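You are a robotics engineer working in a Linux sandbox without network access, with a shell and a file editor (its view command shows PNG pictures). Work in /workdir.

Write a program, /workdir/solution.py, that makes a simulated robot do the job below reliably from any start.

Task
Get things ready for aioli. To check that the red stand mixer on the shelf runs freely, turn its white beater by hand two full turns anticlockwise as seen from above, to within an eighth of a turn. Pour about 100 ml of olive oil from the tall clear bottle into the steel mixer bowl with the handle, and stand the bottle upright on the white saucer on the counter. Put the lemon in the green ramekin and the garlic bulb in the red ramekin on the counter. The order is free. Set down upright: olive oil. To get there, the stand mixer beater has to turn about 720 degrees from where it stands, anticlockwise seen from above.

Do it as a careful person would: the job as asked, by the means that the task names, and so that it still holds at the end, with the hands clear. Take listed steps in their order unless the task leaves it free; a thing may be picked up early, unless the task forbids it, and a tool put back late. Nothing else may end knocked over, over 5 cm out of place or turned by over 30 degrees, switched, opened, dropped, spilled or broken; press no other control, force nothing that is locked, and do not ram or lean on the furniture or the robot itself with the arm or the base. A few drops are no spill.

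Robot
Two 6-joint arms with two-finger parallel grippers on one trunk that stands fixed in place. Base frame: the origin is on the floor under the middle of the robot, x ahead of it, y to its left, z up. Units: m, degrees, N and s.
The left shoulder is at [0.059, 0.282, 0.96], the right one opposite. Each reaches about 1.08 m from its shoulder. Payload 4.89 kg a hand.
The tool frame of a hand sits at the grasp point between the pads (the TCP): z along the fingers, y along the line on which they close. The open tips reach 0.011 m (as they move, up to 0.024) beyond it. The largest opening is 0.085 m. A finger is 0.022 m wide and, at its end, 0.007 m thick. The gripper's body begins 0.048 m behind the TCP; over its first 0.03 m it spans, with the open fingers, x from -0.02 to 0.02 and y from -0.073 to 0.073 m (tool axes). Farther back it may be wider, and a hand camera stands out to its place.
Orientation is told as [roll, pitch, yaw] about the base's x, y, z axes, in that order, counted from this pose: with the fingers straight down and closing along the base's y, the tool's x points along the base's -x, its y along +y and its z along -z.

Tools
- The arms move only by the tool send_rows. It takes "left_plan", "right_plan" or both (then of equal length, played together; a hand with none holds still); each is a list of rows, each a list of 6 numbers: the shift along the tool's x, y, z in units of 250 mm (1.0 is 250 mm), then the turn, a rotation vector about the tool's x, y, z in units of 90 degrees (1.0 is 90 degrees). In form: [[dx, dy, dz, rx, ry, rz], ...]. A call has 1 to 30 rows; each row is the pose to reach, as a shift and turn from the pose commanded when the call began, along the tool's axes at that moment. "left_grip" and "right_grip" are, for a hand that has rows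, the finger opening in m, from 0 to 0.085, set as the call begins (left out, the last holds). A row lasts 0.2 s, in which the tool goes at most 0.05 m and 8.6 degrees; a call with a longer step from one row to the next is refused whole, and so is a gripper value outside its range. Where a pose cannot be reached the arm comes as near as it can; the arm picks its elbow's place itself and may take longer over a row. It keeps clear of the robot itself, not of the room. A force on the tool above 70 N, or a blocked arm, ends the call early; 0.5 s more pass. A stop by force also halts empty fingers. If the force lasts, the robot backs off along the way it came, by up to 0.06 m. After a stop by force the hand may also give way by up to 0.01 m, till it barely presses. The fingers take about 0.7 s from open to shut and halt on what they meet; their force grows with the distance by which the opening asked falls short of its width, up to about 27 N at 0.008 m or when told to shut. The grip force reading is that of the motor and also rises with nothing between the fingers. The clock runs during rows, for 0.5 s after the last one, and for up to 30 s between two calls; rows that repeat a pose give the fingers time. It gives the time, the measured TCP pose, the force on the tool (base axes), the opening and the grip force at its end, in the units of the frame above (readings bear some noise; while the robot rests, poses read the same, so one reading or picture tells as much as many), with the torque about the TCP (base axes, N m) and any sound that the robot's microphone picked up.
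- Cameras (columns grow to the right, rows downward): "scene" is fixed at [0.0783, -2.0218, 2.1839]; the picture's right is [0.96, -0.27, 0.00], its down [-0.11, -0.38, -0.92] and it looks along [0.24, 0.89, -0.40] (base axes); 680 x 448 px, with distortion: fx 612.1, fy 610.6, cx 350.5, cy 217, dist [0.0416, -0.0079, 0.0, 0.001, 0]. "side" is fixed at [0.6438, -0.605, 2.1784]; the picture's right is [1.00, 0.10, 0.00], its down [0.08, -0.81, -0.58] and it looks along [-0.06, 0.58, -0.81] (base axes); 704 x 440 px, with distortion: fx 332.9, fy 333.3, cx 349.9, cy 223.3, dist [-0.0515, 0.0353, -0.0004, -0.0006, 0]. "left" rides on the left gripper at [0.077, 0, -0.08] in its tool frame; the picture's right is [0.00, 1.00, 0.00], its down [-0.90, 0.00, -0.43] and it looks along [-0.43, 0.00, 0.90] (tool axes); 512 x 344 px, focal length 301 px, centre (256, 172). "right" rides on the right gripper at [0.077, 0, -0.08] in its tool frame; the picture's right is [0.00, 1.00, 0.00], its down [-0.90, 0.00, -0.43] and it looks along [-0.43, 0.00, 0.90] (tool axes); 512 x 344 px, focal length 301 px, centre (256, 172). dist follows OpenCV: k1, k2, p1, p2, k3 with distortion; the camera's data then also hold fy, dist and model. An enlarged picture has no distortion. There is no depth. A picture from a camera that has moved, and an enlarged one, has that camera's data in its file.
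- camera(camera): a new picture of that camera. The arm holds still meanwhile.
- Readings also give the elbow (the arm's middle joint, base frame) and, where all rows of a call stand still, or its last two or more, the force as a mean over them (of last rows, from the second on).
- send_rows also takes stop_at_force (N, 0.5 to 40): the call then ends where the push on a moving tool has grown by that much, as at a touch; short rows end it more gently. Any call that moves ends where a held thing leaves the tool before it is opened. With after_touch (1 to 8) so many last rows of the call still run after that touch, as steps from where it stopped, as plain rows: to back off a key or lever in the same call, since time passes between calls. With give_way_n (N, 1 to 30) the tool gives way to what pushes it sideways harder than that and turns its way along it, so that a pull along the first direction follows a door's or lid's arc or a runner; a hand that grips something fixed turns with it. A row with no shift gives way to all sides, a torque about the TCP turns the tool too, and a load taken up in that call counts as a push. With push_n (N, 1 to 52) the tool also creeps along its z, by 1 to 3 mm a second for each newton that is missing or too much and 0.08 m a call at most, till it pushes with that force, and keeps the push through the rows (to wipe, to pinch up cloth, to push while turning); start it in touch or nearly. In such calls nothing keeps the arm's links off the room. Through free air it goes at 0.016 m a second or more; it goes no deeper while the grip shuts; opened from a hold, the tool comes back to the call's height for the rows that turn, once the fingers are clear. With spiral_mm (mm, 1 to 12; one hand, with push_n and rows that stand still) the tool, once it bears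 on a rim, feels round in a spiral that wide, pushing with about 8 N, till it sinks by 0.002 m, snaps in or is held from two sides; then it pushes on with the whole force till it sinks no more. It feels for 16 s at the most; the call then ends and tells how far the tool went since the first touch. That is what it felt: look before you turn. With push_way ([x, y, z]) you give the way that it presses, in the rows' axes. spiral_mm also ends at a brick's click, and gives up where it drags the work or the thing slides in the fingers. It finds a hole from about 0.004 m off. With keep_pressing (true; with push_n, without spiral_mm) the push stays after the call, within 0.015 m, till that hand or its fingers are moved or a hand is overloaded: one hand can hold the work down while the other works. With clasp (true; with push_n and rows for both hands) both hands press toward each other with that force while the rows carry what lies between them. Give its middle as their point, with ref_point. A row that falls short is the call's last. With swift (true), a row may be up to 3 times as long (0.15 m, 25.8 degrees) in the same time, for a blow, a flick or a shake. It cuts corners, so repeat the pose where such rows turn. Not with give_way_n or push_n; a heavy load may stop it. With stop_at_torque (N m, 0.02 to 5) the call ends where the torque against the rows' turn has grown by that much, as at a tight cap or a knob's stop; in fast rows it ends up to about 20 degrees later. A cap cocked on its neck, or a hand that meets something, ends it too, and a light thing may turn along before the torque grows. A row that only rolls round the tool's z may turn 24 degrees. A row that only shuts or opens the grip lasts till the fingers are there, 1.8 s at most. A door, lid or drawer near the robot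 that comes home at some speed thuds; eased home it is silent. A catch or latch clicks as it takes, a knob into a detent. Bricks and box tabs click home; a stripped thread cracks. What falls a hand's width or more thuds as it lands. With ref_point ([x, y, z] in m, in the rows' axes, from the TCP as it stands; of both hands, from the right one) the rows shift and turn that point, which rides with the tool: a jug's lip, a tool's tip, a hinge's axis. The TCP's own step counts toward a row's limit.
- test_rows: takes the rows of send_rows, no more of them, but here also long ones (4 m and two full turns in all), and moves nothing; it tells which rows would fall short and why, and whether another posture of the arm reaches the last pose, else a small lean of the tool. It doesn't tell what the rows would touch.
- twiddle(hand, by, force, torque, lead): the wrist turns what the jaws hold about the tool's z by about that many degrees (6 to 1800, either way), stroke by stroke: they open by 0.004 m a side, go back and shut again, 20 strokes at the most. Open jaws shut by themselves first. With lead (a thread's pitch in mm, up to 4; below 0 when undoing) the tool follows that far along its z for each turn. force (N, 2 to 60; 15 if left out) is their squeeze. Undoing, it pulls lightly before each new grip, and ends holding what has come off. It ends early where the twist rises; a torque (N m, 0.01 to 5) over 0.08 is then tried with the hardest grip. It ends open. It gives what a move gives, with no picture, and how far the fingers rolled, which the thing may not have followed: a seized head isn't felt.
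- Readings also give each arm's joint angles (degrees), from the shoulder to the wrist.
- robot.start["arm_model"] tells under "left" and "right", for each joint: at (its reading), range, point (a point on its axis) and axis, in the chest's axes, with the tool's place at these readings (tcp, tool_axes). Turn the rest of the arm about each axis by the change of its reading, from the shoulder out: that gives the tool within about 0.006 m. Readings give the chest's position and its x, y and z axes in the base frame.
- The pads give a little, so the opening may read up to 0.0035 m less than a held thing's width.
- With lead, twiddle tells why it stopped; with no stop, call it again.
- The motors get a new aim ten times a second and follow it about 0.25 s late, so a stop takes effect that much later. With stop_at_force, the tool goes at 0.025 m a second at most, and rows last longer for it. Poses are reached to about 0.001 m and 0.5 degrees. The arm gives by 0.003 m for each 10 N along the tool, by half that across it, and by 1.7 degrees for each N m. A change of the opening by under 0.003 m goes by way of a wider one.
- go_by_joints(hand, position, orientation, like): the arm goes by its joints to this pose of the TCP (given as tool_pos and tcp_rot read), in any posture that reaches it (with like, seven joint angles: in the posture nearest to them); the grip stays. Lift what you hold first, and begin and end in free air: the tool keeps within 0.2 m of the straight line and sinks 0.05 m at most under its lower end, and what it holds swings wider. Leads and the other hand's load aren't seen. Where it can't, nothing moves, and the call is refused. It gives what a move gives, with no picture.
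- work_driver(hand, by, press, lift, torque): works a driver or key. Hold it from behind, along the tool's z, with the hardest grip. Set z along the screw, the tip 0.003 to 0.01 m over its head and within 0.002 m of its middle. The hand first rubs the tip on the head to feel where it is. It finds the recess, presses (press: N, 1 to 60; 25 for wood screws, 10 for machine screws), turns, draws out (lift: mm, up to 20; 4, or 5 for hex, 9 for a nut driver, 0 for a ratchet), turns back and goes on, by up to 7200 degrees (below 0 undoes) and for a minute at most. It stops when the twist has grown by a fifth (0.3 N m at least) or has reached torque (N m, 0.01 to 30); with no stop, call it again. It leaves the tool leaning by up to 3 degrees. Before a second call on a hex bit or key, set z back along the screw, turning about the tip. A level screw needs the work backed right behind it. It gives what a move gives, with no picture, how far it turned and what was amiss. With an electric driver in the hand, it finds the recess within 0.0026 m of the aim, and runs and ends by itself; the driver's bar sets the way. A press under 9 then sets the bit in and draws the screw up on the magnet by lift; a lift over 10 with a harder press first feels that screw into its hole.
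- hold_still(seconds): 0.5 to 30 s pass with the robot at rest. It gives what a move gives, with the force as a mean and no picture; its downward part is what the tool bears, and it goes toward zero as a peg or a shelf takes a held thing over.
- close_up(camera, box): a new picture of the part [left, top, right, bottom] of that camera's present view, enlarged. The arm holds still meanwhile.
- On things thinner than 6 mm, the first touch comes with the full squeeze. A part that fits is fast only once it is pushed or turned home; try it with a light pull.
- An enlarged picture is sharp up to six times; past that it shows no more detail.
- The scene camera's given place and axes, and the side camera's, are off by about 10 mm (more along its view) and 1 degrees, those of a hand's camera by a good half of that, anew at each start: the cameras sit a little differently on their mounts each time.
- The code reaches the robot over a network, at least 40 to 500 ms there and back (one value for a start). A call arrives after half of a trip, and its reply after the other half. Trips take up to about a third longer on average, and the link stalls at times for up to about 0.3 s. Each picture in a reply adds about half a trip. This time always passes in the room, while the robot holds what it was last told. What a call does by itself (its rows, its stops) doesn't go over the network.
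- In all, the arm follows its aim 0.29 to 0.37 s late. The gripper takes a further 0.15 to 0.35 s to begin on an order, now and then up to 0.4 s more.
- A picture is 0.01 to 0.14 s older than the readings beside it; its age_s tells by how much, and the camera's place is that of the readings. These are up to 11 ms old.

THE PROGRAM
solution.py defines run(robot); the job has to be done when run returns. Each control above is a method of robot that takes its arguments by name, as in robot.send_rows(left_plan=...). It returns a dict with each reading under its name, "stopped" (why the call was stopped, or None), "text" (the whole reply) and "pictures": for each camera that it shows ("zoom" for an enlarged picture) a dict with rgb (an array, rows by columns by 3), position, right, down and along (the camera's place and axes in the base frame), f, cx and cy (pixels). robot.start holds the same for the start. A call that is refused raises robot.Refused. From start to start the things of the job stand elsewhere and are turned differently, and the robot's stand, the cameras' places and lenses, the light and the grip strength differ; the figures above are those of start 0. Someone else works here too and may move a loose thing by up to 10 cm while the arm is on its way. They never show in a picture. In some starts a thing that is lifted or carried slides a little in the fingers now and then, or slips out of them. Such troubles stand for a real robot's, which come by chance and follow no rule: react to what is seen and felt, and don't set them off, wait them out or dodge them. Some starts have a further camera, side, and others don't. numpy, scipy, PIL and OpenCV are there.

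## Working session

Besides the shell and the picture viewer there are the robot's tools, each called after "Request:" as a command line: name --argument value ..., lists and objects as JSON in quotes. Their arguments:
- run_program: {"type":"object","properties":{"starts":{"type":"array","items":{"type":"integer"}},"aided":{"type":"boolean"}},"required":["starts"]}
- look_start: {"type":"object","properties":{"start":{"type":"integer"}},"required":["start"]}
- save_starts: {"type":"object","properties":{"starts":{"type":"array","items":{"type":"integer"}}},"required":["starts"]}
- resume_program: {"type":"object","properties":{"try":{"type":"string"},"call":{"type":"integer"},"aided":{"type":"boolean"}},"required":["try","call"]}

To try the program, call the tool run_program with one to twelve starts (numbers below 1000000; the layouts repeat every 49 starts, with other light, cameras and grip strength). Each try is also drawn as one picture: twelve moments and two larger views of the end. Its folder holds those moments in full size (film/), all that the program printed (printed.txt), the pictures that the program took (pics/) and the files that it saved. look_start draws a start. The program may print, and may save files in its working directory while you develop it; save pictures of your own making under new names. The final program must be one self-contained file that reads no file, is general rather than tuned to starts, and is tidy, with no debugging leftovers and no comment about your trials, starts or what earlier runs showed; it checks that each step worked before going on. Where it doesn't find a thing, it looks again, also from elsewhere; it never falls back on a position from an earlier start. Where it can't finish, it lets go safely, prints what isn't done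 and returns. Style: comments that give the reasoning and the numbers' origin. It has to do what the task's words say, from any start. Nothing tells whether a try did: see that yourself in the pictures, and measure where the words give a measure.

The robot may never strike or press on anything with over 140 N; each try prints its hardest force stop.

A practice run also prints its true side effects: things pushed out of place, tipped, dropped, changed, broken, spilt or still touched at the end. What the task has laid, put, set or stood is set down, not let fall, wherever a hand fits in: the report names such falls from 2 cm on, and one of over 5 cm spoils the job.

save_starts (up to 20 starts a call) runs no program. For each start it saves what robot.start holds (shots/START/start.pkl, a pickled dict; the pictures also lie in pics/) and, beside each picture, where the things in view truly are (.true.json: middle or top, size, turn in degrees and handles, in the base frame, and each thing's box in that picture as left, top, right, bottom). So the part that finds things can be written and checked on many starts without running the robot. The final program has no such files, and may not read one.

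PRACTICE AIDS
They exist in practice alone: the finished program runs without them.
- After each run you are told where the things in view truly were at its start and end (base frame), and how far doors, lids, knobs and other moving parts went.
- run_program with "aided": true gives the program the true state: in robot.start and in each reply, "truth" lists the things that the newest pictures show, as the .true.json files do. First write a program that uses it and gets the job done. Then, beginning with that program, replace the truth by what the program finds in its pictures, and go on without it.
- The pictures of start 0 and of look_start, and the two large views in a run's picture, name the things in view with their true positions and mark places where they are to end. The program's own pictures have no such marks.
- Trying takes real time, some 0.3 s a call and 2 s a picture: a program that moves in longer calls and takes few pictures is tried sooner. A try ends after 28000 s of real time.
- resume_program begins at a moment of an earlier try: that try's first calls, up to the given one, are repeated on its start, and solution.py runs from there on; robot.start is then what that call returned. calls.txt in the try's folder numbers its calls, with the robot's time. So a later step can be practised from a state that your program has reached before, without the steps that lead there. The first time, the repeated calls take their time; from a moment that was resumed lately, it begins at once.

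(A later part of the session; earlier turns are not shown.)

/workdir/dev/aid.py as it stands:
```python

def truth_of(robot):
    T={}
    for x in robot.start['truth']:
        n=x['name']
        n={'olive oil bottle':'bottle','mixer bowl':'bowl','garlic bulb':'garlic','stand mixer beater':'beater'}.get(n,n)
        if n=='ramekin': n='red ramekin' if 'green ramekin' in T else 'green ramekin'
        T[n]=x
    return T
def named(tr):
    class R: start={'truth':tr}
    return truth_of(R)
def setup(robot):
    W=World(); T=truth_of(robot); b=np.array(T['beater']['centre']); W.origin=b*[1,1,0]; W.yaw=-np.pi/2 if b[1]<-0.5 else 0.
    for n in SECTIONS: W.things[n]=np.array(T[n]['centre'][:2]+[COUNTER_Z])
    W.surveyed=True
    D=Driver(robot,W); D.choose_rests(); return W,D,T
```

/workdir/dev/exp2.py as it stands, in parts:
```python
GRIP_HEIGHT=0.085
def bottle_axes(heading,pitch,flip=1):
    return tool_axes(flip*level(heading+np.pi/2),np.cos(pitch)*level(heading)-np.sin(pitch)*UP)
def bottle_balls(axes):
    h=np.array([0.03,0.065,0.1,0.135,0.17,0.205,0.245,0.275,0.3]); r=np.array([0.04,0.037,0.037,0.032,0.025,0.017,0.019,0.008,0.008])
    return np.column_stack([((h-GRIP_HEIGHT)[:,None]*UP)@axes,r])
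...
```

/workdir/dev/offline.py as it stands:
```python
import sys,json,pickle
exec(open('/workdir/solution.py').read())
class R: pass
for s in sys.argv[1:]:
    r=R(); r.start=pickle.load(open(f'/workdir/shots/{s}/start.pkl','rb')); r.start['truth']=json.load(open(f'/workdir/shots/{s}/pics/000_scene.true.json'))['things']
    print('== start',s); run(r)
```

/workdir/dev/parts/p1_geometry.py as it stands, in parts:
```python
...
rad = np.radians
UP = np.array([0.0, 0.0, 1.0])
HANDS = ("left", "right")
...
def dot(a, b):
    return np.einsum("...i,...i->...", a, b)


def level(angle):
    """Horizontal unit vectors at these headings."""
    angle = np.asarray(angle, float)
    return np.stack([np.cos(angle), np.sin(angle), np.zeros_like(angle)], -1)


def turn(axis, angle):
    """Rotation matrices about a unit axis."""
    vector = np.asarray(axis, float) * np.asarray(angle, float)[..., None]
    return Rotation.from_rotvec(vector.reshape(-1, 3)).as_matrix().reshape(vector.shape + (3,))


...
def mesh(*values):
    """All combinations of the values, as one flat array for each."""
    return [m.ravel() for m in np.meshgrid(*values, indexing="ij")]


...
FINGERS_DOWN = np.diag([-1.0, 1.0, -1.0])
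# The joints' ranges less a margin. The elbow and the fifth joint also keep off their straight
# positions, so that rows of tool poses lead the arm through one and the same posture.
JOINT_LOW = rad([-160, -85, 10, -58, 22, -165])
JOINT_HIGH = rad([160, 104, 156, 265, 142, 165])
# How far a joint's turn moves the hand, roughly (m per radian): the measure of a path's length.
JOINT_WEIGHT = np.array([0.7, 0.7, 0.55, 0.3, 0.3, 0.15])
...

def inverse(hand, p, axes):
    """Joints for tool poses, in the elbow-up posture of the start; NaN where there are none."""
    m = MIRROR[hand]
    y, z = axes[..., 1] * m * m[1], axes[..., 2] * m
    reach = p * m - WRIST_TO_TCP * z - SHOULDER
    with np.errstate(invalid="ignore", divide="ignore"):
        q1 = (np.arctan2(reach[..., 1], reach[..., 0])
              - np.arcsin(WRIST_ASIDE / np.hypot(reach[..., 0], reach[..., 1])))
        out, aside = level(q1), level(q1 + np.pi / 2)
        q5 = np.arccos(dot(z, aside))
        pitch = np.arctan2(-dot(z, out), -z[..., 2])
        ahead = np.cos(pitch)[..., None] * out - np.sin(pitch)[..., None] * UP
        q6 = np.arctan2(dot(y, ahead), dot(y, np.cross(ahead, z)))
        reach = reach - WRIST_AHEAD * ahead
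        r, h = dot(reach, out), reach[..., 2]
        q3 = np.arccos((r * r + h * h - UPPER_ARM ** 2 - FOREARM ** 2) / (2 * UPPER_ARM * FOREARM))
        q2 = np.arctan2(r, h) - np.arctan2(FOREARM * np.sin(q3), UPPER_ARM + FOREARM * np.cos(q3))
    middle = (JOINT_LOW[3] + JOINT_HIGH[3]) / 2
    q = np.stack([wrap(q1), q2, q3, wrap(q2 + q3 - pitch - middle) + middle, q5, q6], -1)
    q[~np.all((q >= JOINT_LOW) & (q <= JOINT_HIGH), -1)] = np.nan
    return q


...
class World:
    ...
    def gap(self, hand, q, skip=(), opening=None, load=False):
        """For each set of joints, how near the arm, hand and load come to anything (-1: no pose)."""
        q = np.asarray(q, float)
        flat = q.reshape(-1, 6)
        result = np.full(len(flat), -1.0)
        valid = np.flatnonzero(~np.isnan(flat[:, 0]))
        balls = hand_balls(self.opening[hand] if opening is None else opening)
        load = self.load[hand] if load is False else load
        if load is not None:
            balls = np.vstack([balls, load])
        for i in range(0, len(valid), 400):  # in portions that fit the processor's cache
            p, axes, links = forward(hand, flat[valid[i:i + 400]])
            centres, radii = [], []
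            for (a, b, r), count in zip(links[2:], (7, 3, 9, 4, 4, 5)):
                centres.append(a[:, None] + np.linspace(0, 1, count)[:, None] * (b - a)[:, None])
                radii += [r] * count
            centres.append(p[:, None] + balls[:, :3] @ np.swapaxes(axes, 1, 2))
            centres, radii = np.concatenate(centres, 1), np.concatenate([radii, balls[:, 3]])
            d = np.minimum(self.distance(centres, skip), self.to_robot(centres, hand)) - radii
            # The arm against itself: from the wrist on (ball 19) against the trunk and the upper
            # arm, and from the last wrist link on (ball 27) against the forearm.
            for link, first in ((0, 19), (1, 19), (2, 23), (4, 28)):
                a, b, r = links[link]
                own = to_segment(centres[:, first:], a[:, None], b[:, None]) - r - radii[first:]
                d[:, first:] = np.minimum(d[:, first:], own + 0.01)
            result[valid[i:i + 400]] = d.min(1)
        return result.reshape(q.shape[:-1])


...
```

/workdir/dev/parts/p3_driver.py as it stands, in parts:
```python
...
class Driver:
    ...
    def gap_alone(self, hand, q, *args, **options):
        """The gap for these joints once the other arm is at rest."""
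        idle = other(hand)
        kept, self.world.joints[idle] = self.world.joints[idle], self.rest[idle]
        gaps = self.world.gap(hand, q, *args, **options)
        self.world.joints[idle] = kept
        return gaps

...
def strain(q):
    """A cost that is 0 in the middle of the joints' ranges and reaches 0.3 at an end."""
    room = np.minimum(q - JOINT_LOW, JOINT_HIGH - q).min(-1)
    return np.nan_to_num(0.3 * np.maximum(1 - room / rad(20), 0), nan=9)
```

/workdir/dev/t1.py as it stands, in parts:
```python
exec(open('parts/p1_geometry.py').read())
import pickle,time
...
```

Request:
run_program --starts '[0]' --aided true

```text
start 0: the program ran to its end; ended at 84 s after 43 calls; force stops 0; side effects: none; picture: runs/008_start0/film.png
truly, at the start (base frame, m): stand mixer beater middle [0.85, 0.27, 1.526], turned to 0.0 degrees (shut 0.0, open 180.0); olive oil bottle middle [0.467, 0.194, 1.022], turned 75.0 degrees; mixer bowl middle [0.591, 0.41, 0.945], turned 31.0 degrees; saucer middle [0.558, -0.117, 0.882], turned -84.0 degrees; lemon middle [0.485, -0.353, 0.898], turned -48.0 degrees; ramekin middle [0.729, -0.055, 0.896], turned 2.0 degrees; garlic bulb middle [0.469, 0.067, 0.896], turned -69.0 degrees; ramekin middle [1.044, -0.024, 0.896], turned -167.0 degrees; drinking water tap spout middle [0.76, 0.135, 1.039], turned to 0.0 degrees (shut 0.0, open 60.0); mixer plug middle [0.831, 0.476, 1.416], turned 90.0 degrees
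truly, at the end (base frame, m): stand mixer beater middle [0.85, 0.27, 1.526], turned to 0.0 degrees (shut 0.0, open 180.0); olive oil bottle middle [0.467, 0.194, 1.022], turned 75.0 degrees; mixer bowl middle [0.591, 0.41, 0.945], turned 31.0 degrees; saucer middle [0.558, -0.117, 0.882], turned -84.0 degrees; lemon middle [0.485, -0.353, 0.898], turned -48.0 degrees; ramekin middle [0.729, -0.055, 0.896], turned 2.0 degrees; garlic bulb middle [0.469, 0.067, 0.896], turned -69.0 degrees; ramekin middle [1.044, -0.024, 0.896], turned -167.0 degrees
truly, parts that move: stand mixer beater turns from 0 (shut) to 180 (open) degrees: 0 at the start, 0 to 0 on the way, 0 at the end; drinking water tap spout turns from 0 (shut) to 60 (open) degrees: 0 at the start, 0 to 0 on the way, 0 at the end
1 20 0 t=5.2 ok -0.028
1 90 0 t=8.2 ok -0.019
  low ok 0.073
  elbow [-30. -30. 149.  90.  90.   0.] 0.004 (row 22: the arm would meet the robot's body; short by 0.014 m and 1.0 degrees; no clear p
1 140 90 t=12.3 [-30. -30.  80. 140. 153.  90.] 0.032 (row 22: the arm would meet the robot's body; short by 0.01 m and 2.0 degrees; another pos
1 180 0 t=15.6 ok -0.019
1 180 -90 t=19.0 [-30. -30.  80. 180. 153. -90.] 0.032 (row 22: the arm would meet the robot's body; short by 0.008 m and 2.0 degrees; another po
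1 230 0 t=22.3 [-30. -30.  80. 230. 165.   0.] -0.014 (row 26: the arm would meet the robot's body; short by 0.012 m and 3.0 degrees; no clear p
1 -30 90 t=29.1 [-30. -30.  80. -30. 108.  90.] -0.017 (row 7: the arm would meet the robot's body; short by 0.007 m and 2.0 degrees; no clear po
-1 20 0 t=34.2 ok -0.019
-1 90 0 t=37.1 ok -0.019
  low ok 0.073
  elbow [-30. -30. 161.  90. -90.   0.] 0.024 (row 26: the arm would meet the robot's body; short by 0.019 m and 2.0 degrees; no clear p
-1 140 90 t=41.3 [ -30.  -30.   80.  140. -156.   90.] 0.029 (row 23: the arm would meet the robot's body; short by 0.012 m and 3.0 degrees; another po
-1 180 0 t=44.6 ok -0.043
-1 180 -90 t=47.9 [ -30.  -30.   80.  180. -114.  -90.] 0.008 (row 9: the arm would meet the robot's body; short by 0.003 m and 1.0 degrees; no clear po
-1 230 0 t=51.3 [ -30.  -30.   80.  230. -105.    0.] 0.004 (row 6: the arm would meet the robot's body; short by 0.01 m and 2.0 degrees; another post
-1 -30 90 t=58.1 [ -30.  -30.   80.  -30. -156.   90.] 0.029 (row 23: the arm would meet the robot's body; short by 0.011 m and 3.0 degrees; another po
140 [-29.5 -30.   80.1  89.7 140.4   0.8]
146 [-29.8 -30.1  79.9  89.8 145.8   0.3]
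152 [-30.  -30.1  80.   89.7 151.8   0.2]
158 [-29.9 -30.1  80.1  90.2 158.   -0.1]
164 [-29.9 -29.8  79.4  89.2 163.8   0.5]
90 [-29.9 -30.2  80.3  90.2  90.3   0. ]
30 [-29.6 -29.8  80.2  90.7  30.3   0.6]
20 [-30.1 -30.   79.8  89.4  20.   -0.8]
12 [-30.2 -29.9  79.7  88.6  11.8  -1.3]
```

```bash
cd /workdir/dev; python3 - <<'E'
import re
s=open('parts/p1_geometry.py').read()
s=s.replace('''# The joints' ranges less a margin. The elbow and the fifth joint also keep off their straight
# positions, so that rows of tool poses lead the arm through one and the same posture.
JOINT_LOW = rad([-160, -85, 10, -58, 22, -165])
JOINT_HIGH = rad([160, 104, 156, 265, 142, 165])''','''# The joints' ranges less a margin. The elbow and the fifth joint also keep off their straight
# positions, so that rows of tool poses lead the arm through one and the same posture. The fifth
# joint's range holds for either sign: the sign tells the wrist's two postures apart.
JOINT_LOW = rad([-160, -85, 10, -58, 16, -167])
JOINT_HIGH = rad([160, 104, 158, 265, 149, 167])''')
s=s.replace('''def inverse(hand, p, axes):
    """Joints for tool poses, in the elbow-up posture of the start; NaN where there are none."""''','''def inverse(hand, p, axes, wrist=1):
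    """Joints for tool poses, elbow up, the fifth with the sign of wrist; NaN where there are none."""''')
s=s.replace("pitch = np.arctan2(-dot(z, out), -z[..., 2])","pitch = np.arctan2(-wrist * dot(z, out), -wrist * z[..., 2])")
s=s.replace('''    q[~np.all((q >= JOINT_LOW) & (q <= JOINT_HIGH), -1)] = np.nan
    return q''','''    q[~np.all((q >= JOINT_LOW) & (q <= JOINT_HIGH), -1)] = np.nan
    q[..., 4] *= wrist
    return q''')
s=s.replace("own + 0.01)","own)")
open('parts/p1_geometry.py','w').write(s)
s=open('parts/p3_driver.py').read()
s=s.replace("    room = np.minimum(q - JOINT_LOW, JOINT_HIGH - q).min(-1)","    q = np.where(np.arange(6) == 4, np.abs(q), q)\n    room = np.minimum(q - JOINT_LOW, JOINT_HIGH - q).min(-1)")
open('parts/p3_driver.py','w').write(s)
E
sed -n '1,/^def run/p' exp2.py | head -n -1 > exp5.py; cat >> exp5.py <<'E'
def run(robot):
    W,D,T=setup(robot); del W.things['garlic'],W.things['lemon']
    out=[]
    for hand in HANDS:
      for wrist in(1,-1):
        for flip in(1,-1):
          best=None
          for pitch in rad([10,22,30]):
            g=rad(np.arange(-180,180,5.)); A=bottle_axes(g,pitch,flip); load=bottle_balls(A[0])
            t=np.linspace(0,0.09,4)[:,None,None]
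            res=[]
            for nm,h in(('bottle',0),('saucer',0.013)):
                p=W.things[nm]+(GRIP_HEIGHT+h)*UP
                q=inverse(hand,p-t*level(g),A[None]+0*t[...,None],wrist); gp=D.gap_alone(hand,q,('bottle',)).min(0); res.append((gp.max(),int(np.degrees(g[gp.argmax()]))))
            if min(r[0] for r in res)<0: continue
            gg,s,sk,off=mesh(rad(np.arange(-180,180,10.)),[1,-1],rad([-40,-20,0,20,40]),[0,0.03])
            b=rad(np.array([55,75,95,115]))[:,None]+0*gg
            d=level(gg+s*np.pi/2+sk); R=turn(np.cross(UP,d),b)@bottle_axes(gg,pitch,flip)
            tip=W.things['bowl']*[1,1,0]-off[:,None]*d+np.interp(b,rad([55,75,95,115]),[1.21,1.14,1.085,1.055])[...,None]*UP
            p=tip-0.22*(np.sin(b)[...,None]*d+np.cos(b)[...,None]*UP)
            q=inverse(hand,p,R,wrist); gp=D.gap_alone(hand,q,('bottle',),0.069,load).min(0)
            sc=np.minimum(gp,0.03)-0.01*np.abs(sk)-0.1*off; i=sc.argmax()
            res.append((gp[i],int(np.degrees(gg[i])),int(s[i]),int(np.degrees(sk[i])),float(off[i])))
            m=min(r[0] for r in res)
            if best is None or m>best[0]: best=(m,int(np.degrees(pitch)+.5),res)
          if best and best[0]>0: out.append((round(float(best[0]),3),hand[0],wrist,flip,best[1],[(round(float(r[0]),3),)+r[1:] for r in best[2]]))
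    out.sort(reverse=True)
    print(' | '.join(f'{o[0]} {o[1]}{o[2]:+}{o[3]:+} p{o[4]}' for o in out), out[0][5] if out else '')
E
cd ..; cat dev/parts/p1_geometry.py dev/parts/p3_driver.py dev/aid.py dev/exp5.py > solution.py; sed -i "s/print('== start',s)/print(s,end=' ')/" dev/offline.py; time python3 dev/offline.py $(seq 0 48)
```

```text
0 0.039 r+1+1 p30 | 0.039 r+1-1 p30 | 0.036 l+1+1 p30 | 0.036 l+1-1 p30 | 0.033 r-1+1 p30 | 0.033 r-1-1 p30 | 0.033 l-1-1 p22 | 0.031 l-1+1 p30 [(0.062, 40), (0.042, 0), (0.039, 59, -1, 20, 0.0)]
1 0.042 r+1-1 p22 | 0.04 l+1+1 p30 | 0.04 l+1-1 p30 | 0.029 l-1-1 p22 | 0.026 r+1+1 p22 | 0.024 r-1-1 p10 | 0.019 l-1+1 p30 [(0.042, 25), (0.045, 130), (0.042, 50, -1, 40, 0.03)]
2 0.033 r+1-1 p22 | 0.033 l-1-1 p22 | 0.032 l+1+1 p30 | 0.032 l+1-1 p30 | 0.031 r-1-1 p22 | 0.031 l-1+1 p30 | 0.029 r+1+1 p30 | 0.026 r-1+1 p22 [(0.041, 20), (0.045, 105), (0.033, 90, -1, 0, 0.0)]
3 0.032 r+1-1 p30 | 0.031 r-1-1 p22 | 0.029 l+1+1 p30 | 0.029 l+1-1 p30 | 0.028 r+1+1 p30 | 0.023 l-1+1 p30 | 0.021 r-1+1 p22 | 0.019 l-1-1 p10 [(0.051, 75), (0.059, 145), (0.032, 80, 1, -20, 0.0)]
4 0.038 r+1-1 p22 | 0.031 r+1+1 p30 | 0.031 l+1+1 p30 | 0.031 l+1-1 p30 | 0.031 l-1-1 p30 | 0.025 l-1+1 p22 | 0.024 r-1-1 p10 | 0.012 r-1+1 p22 [(0.055, 125), (0.045, 80), (0.038, 70, -1, 20, 0.03)]
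5 0.036 r+1-1 p22 | 0.032 r+1+1 p30 | 0.031 r-1-1 p22 | 0.031 l+1-1 p22 | 0.03 l+1+1 p30 | 0.03 l-1-1 p30 | 0.025 l-1+1 p30 | 0.024 r-1+1 p22 [(0.036, 20), (0.045, 75), (0.037, 70, -1, 20, 0.0)]
6 0.037 r+1-1 p22 | 0.033 l+1+1 p30 | 0.033 l+1-1 p30 | 0.033 l-1-1 p22 | 0.032 r+1+1 p30 | 0.031 r-1-1 p22 | 0.026 r-1+1 p22 | 0.02 l-1+1 p30 [(0.055, 115), (0.045, 70), (0.037, 70, -1, 20, 0.03)]
7 0.045 r+1-1 p30 | 0.04 r+1+1 p30 | 0.035 l+1-1 p22 | 0.031 r-1-1 p22 | 0.03 l+1+1 p30 | 0.024 l-1-1 p10 | 0.022 r-1+1 p22 | 0.016 l-1+1 p22 [(0.058, 80), (0.059, 80), (0.045, 40, -1, 40, 0.0)]
8 0.033 r-1-1 p22 | 0.033 l-1-1 p22 | 0.032 r+1+1 p30 | 0.032 r+1-1 p30 | 0.031 l+1-1 p22 | 0.031 l-1+1 p30 | 0.029 l+1+1 p30 | 0.026 r-1+1 p22 [(0.055, 29), (0.045, 35), (0.033, 50, 1, 0, 0.0)]
9 0.026 l-1+1 p30 | 0.016 l+1+1 p30 | 0.016 l+1-1 p30 | 0.012 l-1-1 p30 [(0.031, 65), (0.026, 5), (0.031, -10, 1, 0, 0.0)]
10 0.041 r+1-1 p30 | 0.033 l-1-1 p22 | 0.032 r-1+1 p30 | 0.032 l+1+1 p30 | 0.032 l+1-1 p30 | 0.031 r+1+1 p30 | 0.031 r-1-1 p30 | 0.031 l-1+1 p30 [(0.063, 75), (0.059, 115), (0.041, 70, 1, -20, 0.0)]
11 0.033 r+1-1 p22 | 0.033 r-1-1 p22 | 0.033 l-1-1 p22 | 0.032 l+1-1 p22 | 0.031 l+1+1 p30 | 0.031 l-1+1 p30 | 0.029 r+1+1 p30 | 0.026 r-1+1 p22 [(0.045, 145), (0.045, 85), (0.033, 50, 1, 0, 0.0)]
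12 0.044 r+1-1 p30 | 0.042 r+1+1 p30 | 0.042 l-1-1 p22 | 0.035 l+1+1 p30 | 0.035 l+1-1 p30 | 0.031 r-1-1 p22 | 0.026 r-1+1 p22 | 0.026 l-1+1 p22 [(0.057, 25), (0.059, 50), (0.044, 50, -1, 40, 0.0)]
13 0.04 r+1-1 p22 | 0.036 r-1-1 p22 | 0.036 l+1+1 p30 | 0.036 l+1-1 p30 | 0.032 l-1-1 p22 | 0.029 r+1+1 p30 | 0.026 r-1+1 p22 | 0.026 l-1+1 p22 [(0.041, 20), (0.045, 115), (0.04, 70, -1, 20, 0.0)]
14 0.036 r+1-1 p22 | 0.033 r-1-1 p22 | 0.033 l-1-1 p22 | 0.032 l+1-1 p22 | 0.031 l-1+1 p30 | 0.029 l+1+1 p30 | 0.028 r+1+1 p30 | 0.026 r-1+1 p22 [(0.041, 20), (0.045, 150), (0.036, 90, -1, 0, 0.03)]
15 0.047 r+1-1 p30 | 0.04 r+1+1 p30 | 0.033 r-1-1 p22 | 0.032 l-1-1 p22 | 0.031 r-1+1 p30 | 0.031 l+1+1 p30 | 0.031 l+1-1 p30 | 0.031 l-1+1 p30 [(0.063, 100), (0.059, 115), (0.047, 70, 1, -20, 0.0)]
16 0.043 r+1-1 p30 | 0.042 l-1+1 p30 | 0.039 r+1+1 p30 | 0.034 l+1+1 p30 | 0.034 l+1-1 p30 | 0.033 r-1-1 p22 | 0.033 l-1-1 p22 | 0.026 r-1+1 p22 [(0.057, 25), (0.059, 110), (0.043, 90, 1, -40, 0.0)]
17 0.039 l+1+1 p30 | 0.035 l+1-1 p30 | 0.029 l-1-1 p30 | 0.024 r-1-1 p10 | 0.018 r+1+1 p22 | 0.018 r+1-1 p22 | 0.011 l-1+1 p22 | 0.0 r-1+1 p22 [(0.039, 115), (0.042, -90), (0.042, 50, -1, 40, 0.0)]
18 0.028 l+1+1 p30 | 0.028 l+1-1 p30 | 0.027 l-1+1 p30 | 0.021 l-1-1 p30 | 0.014 r+1-1 p10 | 0.008 r-1-1 p10 [(0.033, 130), (0.042, 95), (0.028, 150, -1, 0, 0.0)]
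19 0.042 r+1-1 p22 | 0.035 r+1+1 p30 | 0.033 r-1-1 p22 | 0.033 l-1-1 p22 | 0.031 l+1-1 p22 | 0.031 l-1+1 p30 | 0.028 l+1+1 p30 | 0.026 r-1+1 p22 [(0.046, 115), (0.045, 130), (0.042, 90, -1, 0, 0.03)]
20 0.034 r+1+1 p30 | 0.034 r+1-1 p30 | 0.033 r-1-1 p22 | 0.027 l+1+1 p30 | 0.025 l+1-1 p22 | 0.022 r-1+1 p22 | 0.02 l-1+1 p30 | 0.013 l-1-1 p22 [(0.039, 55), (0.042, 0), (0.034, 119, -1, 0, 0.03)]
21 0.041 l+1-1 p30 | 0.038 l+1+1 p30 | 0.033 l-1-1 p30 | 0.028 r+1-1 p22 | 0.026 r+1+1 p22 | 0.024 r-1-1 p10 | 0.019 l-1+1 p22 [(0.045, 25), (0.059, -80), (0.041, 50, -1, 40, 0.0)]
22 0.031 r-1-1 p22 | 0.03 r+1-1 p22 | 0.03 l+1+1 p30 | 0.03 l+1-1 p30 | 0.026 l-1+1 p30 | 0.024 l-1-1 p30 | 0.022 r+1+1 p22 | 0.022 r-1+1 p22 [(0.055, 59), (0.045, 55), (0.031, 100, -1, -20, 0.03)]
23 0.033 r-1-1 p22 | 0.031 r+1+1 p30 | 0.031 r+1-1 p30 | 0.031 r-1+1 p30 | 0.031 l+1+1 p30 | 0.03 l+1-1 p22 | 0.014 l-1+1 p30 | 0.007 l-1-1 p30 [(0.052, 75), (0.045, 55), (0.033, 70, 1, 0, 0.0)]
24 0.037 l+1+1 p30 | 0.037 l+1-1 p30 | 0.033 r+1-1 p22 | 0.033 l-1-1 p22 | 0.032 r+1+1 p30 | 0.031 r-1-1 p22 | 0.028 l-1+1 p30 | 0.026 r-1+1 p22 [(0.045, 20), (0.042, -20), (0.037, 110, -1, 20, 0.0)]
25 0.033 l+1-1 p22 | 0.033 l-1-1 p22 | 0.032 r+1-1 p22 | 0.032 r-1-1 p22 | 0.032 l+1+1 p30 | 0.031 l-1+1 p30 | 0.03 r+1+1 p30 | 0.03 r-1+1 p30 [(0.035, 10), (0.045, -10), (0.033, 29, 1, -20, 0.0)]
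26 0.032 r-1-1 p22 | 0.031 r+1+1 p30 | 0.031 r+1-1 p30 | 0.031 l+1+1 p30 | 0.03 l+1-1 p22 | 0.022 r-1+1 p22 | 0.019 l-1+1 p30 | 0.013 l-1-1 p10 [(0.054, 70), (0.045, 55), (0.032, 100, -1, 0, 0.0)]
27 0.042 r+1-1 p30 | 0.039 r+1+1 p30 | 0.032 r-1-1 p22 | 0.031 l+1+1 p30 | 0.031 l+1-1 p30 | 0.029 r-1+1 p30 | 0.021 l-1+1 p30 | 0.013 l-1-1 p10 [(0.047, 100), (0.059, 100), (0.042, 130, -1, 0, 0.03)]
28 0.047 r+1-1 p30 | 0.042 r-1-1 p30 | 0.039 r+1+1 p30 | 0.032 l-1-1 p22 | 0.031 l+1+1 p30 | 0.031 l+1-1 p30 | 0.031 l-1+1 p30 | 0.022 r-1+1 p30 [(0.054, 20), (0.059, 65), (0.047, 70, 1, -20, 0.0)]
29 0.039 l+1-1 p30 | 0.038 l+1+1 p30 | 0.029 l-1-1 p30 | 0.027 r+1-1 p22 | 0.026 r+1+1 p22 | 0.024 r-1-1 p10 | 0.024 l-1+1 p22 [(0.039, 130), (0.059, -100), (0.041, 50, -1, 40, 0.0)]
30 0.029 r-1-1 p22 | 0.029 l+1+1 p30 | 0.029 l+1-1 p30 | 0.027 r+1-1 p22 | 0.025 r+1+1 p30 | 0.024 l-1+1 p30 | 0.022 r-1+1 p22 | 0.02 l-1-1 p30 [(0.051, 59), (0.045, 65), (0.029, 50, 1, 0, 0.0)]
31 0.043 r+1-1 p30 | 0.042 r+1+1 p30 | 0.033 r-1-1 p22 | 0.033 l-1-1 p22 | 0.031 l+1+1 p30 | 0.031 l+1-1 p22 | 0.031 l-1+1 p30 | 0.026 r-1+1 p22 [(0.069, 90), (0.059, 59), (0.043, 70, 1, -20, 0.0)]
32 0.041 r+1-1 p22 | 0.036 l-1-1 p22 | 0.035 l+1+1 p30 | 0.035 l+1-1 p30 | 0.027 r-1-1 p22 | 0.026 r+1+1 p30 | 0.024 l-1+1 p22 | 0.023 r-1+1 p22 [(0.043, 115), (0.045, 145), (0.041, 70, -1, 20, 0.0)]
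33 0.041 r+1+1 p30 | 0.041 r+1-1 p30 | 0.033 r-1-1 p22 | 0.033 l+1-1 p22 | 0.033 l-1-1 p22 | 0.031 l+1+1 p30 | 0.031 l-1+1 p30 | 0.029 r-1+1 p30 [(0.052, 29), (0.042, 115), (0.041, 100, -1, 20, 0.03)]
34 0.041 r+1-1 p22 | 0.032 l-1-1 p22 | 0.03 l+1+1 p30 | 0.03 l+1-1 p22 | 0.026 r+1+1 p22 | 0.026 l-1+1 p22 | 0.024 r-1-1 p10 | 0.002 r-1+1 p22 [(0.051, 119), (0.045, 80), (0.041, 70, -1, 20, 0.0)]
35 0.042 r+1-1 p22 | 0.036 r+1+1 p30 | 0.031 r-1+1 p30 | 0.029 r-1-1 p30 [(0.043, 20), (0.045, 85), (0.042, -10, -1, 0, 0.03)]
36 0.037 l+1+1 p30 | 0.037 l+1-1 p30 | 0.036 r+1+1 p30 | 0.036 r+1-1 p30 | 0.033 l-1-1 p22 | 0.031 r-1-1 p22 | 0.031 l-1+1 p30 | 0.026 r-1+1 p22 [(0.041, 5), (0.042, -25), (0.037, 119, -1, 0, 0.03)]
37 0.033 l-1-1 p22 | 0.03 l+1+1 p30 | 0.03 l+1-1 p22 | 0.029 r+1-1 p30 | 0.027 r+1+1 p30 | 0.026 l-1+1 p22 | 0.024 r-1-1 p10 | 0.021 r-1+1 p22 [(0.047, 0), (0.045, -25), (0.033, -10, 1, 0, 0.03)]
38 0.035 r+1+1 p30 | 0.035 r+1-1 p30 | 0.033 l+1-1 p22 | 0.032 r-1-1 p22 | 0.031 l-1+1 p30 | 0.03 l+1+1 p30 | 0.029 l-1-1 p30 | 0.026 r-1+1 p22 [(0.049, 35), (0.042, 14), (0.035, 80, 1, -20, 0.0)]
39 0.032 l+1+1 p30 | 0.032 l+1-1 p30 | 0.03 l-1-1 p22 | 0.029 r+1-1 p22 | 0.024 r-1-1 p10 | 0.022 r+1+1 p22 | 0.022 l-1+1 p22 | 0.002 r-1+1 p22 [(0.039, -14), (0.042, -70), (0.032, 100, -1, 20, 0.03)]
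40 0.041 r+1+1 p30 | 0.041 r+1-1 p30 | 0.036 l+1+1 p30 | 0.036 l+1-1 p30 | 0.033 l-1-1 p22 | 0.031 r-1-1 p22 | 0.031 l-1+1 p30 | 0.026 r-1+1 p22 [(0.046, 29), (0.042, 140), (0.041, 59, -1, 20, 0.03)]
41 0.034 l-1-1 p22 | 0.031 r-1-1 p22 | 0.03 l+1+1 p30 | 0.03 l+1-1 p30 | 0.029 r+1-1 p22 | 0.022 r+1+1 p22 | 0.022 r-1+1 p22 | 0.022 l-1+1 p22 [(0.053, 5), (0.045, -70), (0.034, -10, 1, 0, 0.03)]
42 0.037 r+1+1 p30 | 0.037 r+1-1 p30 | 0.031 r-1-1 p22 | 0.031 l-1+1 p30 | 0.031 l-1-1 p30 | 0.03 l+1+1 p30 | 0.03 l+1-1 p30 | 0.022 r-1+1 p22 [(0.039, 14), (0.042, 5), (0.037, 59, -1, 20, 0.03)]
43 0.035 r+1+1 p30 | 0.033 r+1-1 p22 | 0.033 r-1-1 p22 | 0.028 r-1+1 p30 | 0.025 l+1+1 p30 | 0.025 l+1-1 p30 | 0.02 l-1+1 p30 | 0.007 l-1-1 p30 [(0.035, 59), (0.042, 25), (0.042, 119, -1, 0, 0.03)]
44 0.033 l+1+1 p30 | 0.033 l+1-1 p30 | 0.031 l-1-1 p30 | 0.027 r+1-1 p22 | 0.026 r+1+1 p22 | 0.025 l-1+1 p22 | 0.024 r-1-1 p10 | 0.002 r-1+1 p22 [(0.047, 14), (0.042, -5), (0.033, 110, -1, 20, 0.03)]
45 0.033 r+1-1 p22 | 0.033 r-1-1 p22 | 0.033 l-1-1 p22 | 0.032 r+1+1 p30 | 0.032 l+1-1 p22 | 0.031 l+1+1 p30 | 0.031 l-1+1 p30 | 0.026 r-1+1 p22 [(0.048, 100), (0.045, 115), (0.033, 90, -1, 0, 0.0)]
46 0.038 r+1-1 p30 | 0.033 r-1+1 p30 | 0.033 r-1-1 p22 | 0.033 l+1+1 p30 | 0.033 l+1-1 p30 | 0.03 l-1+1 p30 | 0.03 l-1-1 p22 | 0.027 r+1+1 p30 [(0.054, 20), (0.059, 110), (0.038, 90, 1, -40, 0.0)]
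47 0.042 l-1-1 p22 | 0.041 r+1-1 p22 | 0.03 l+1-1 p22 | 0.028 l+1+1 p30 | 0.027 l-1+1 p30 | 0.026 r+1+1 p22 | 0.024 r-1-1 p10 | 0.002 r-1+1 p22 [(0.06, 0), (0.045, -40), (0.042, -10, 1, 0, 0.03)]
48 0.04 r+1+1 p30 | 0.04 r+1-1 p30 | 0.038 l-1-1 p22 | 0.031 r-1-1 p22 | 0.03 l+1+1 p30 | 0.03 l+1-1 p30 | 0.026 r-1+1 p22 | 0.026 l-1+1 p22 [(0.062, 35), (0.042, 135), (0.04, 40, -1, 40, 0.0)]
real	3m56.007s
user	3m33.579s
sys	0m7.814s
```

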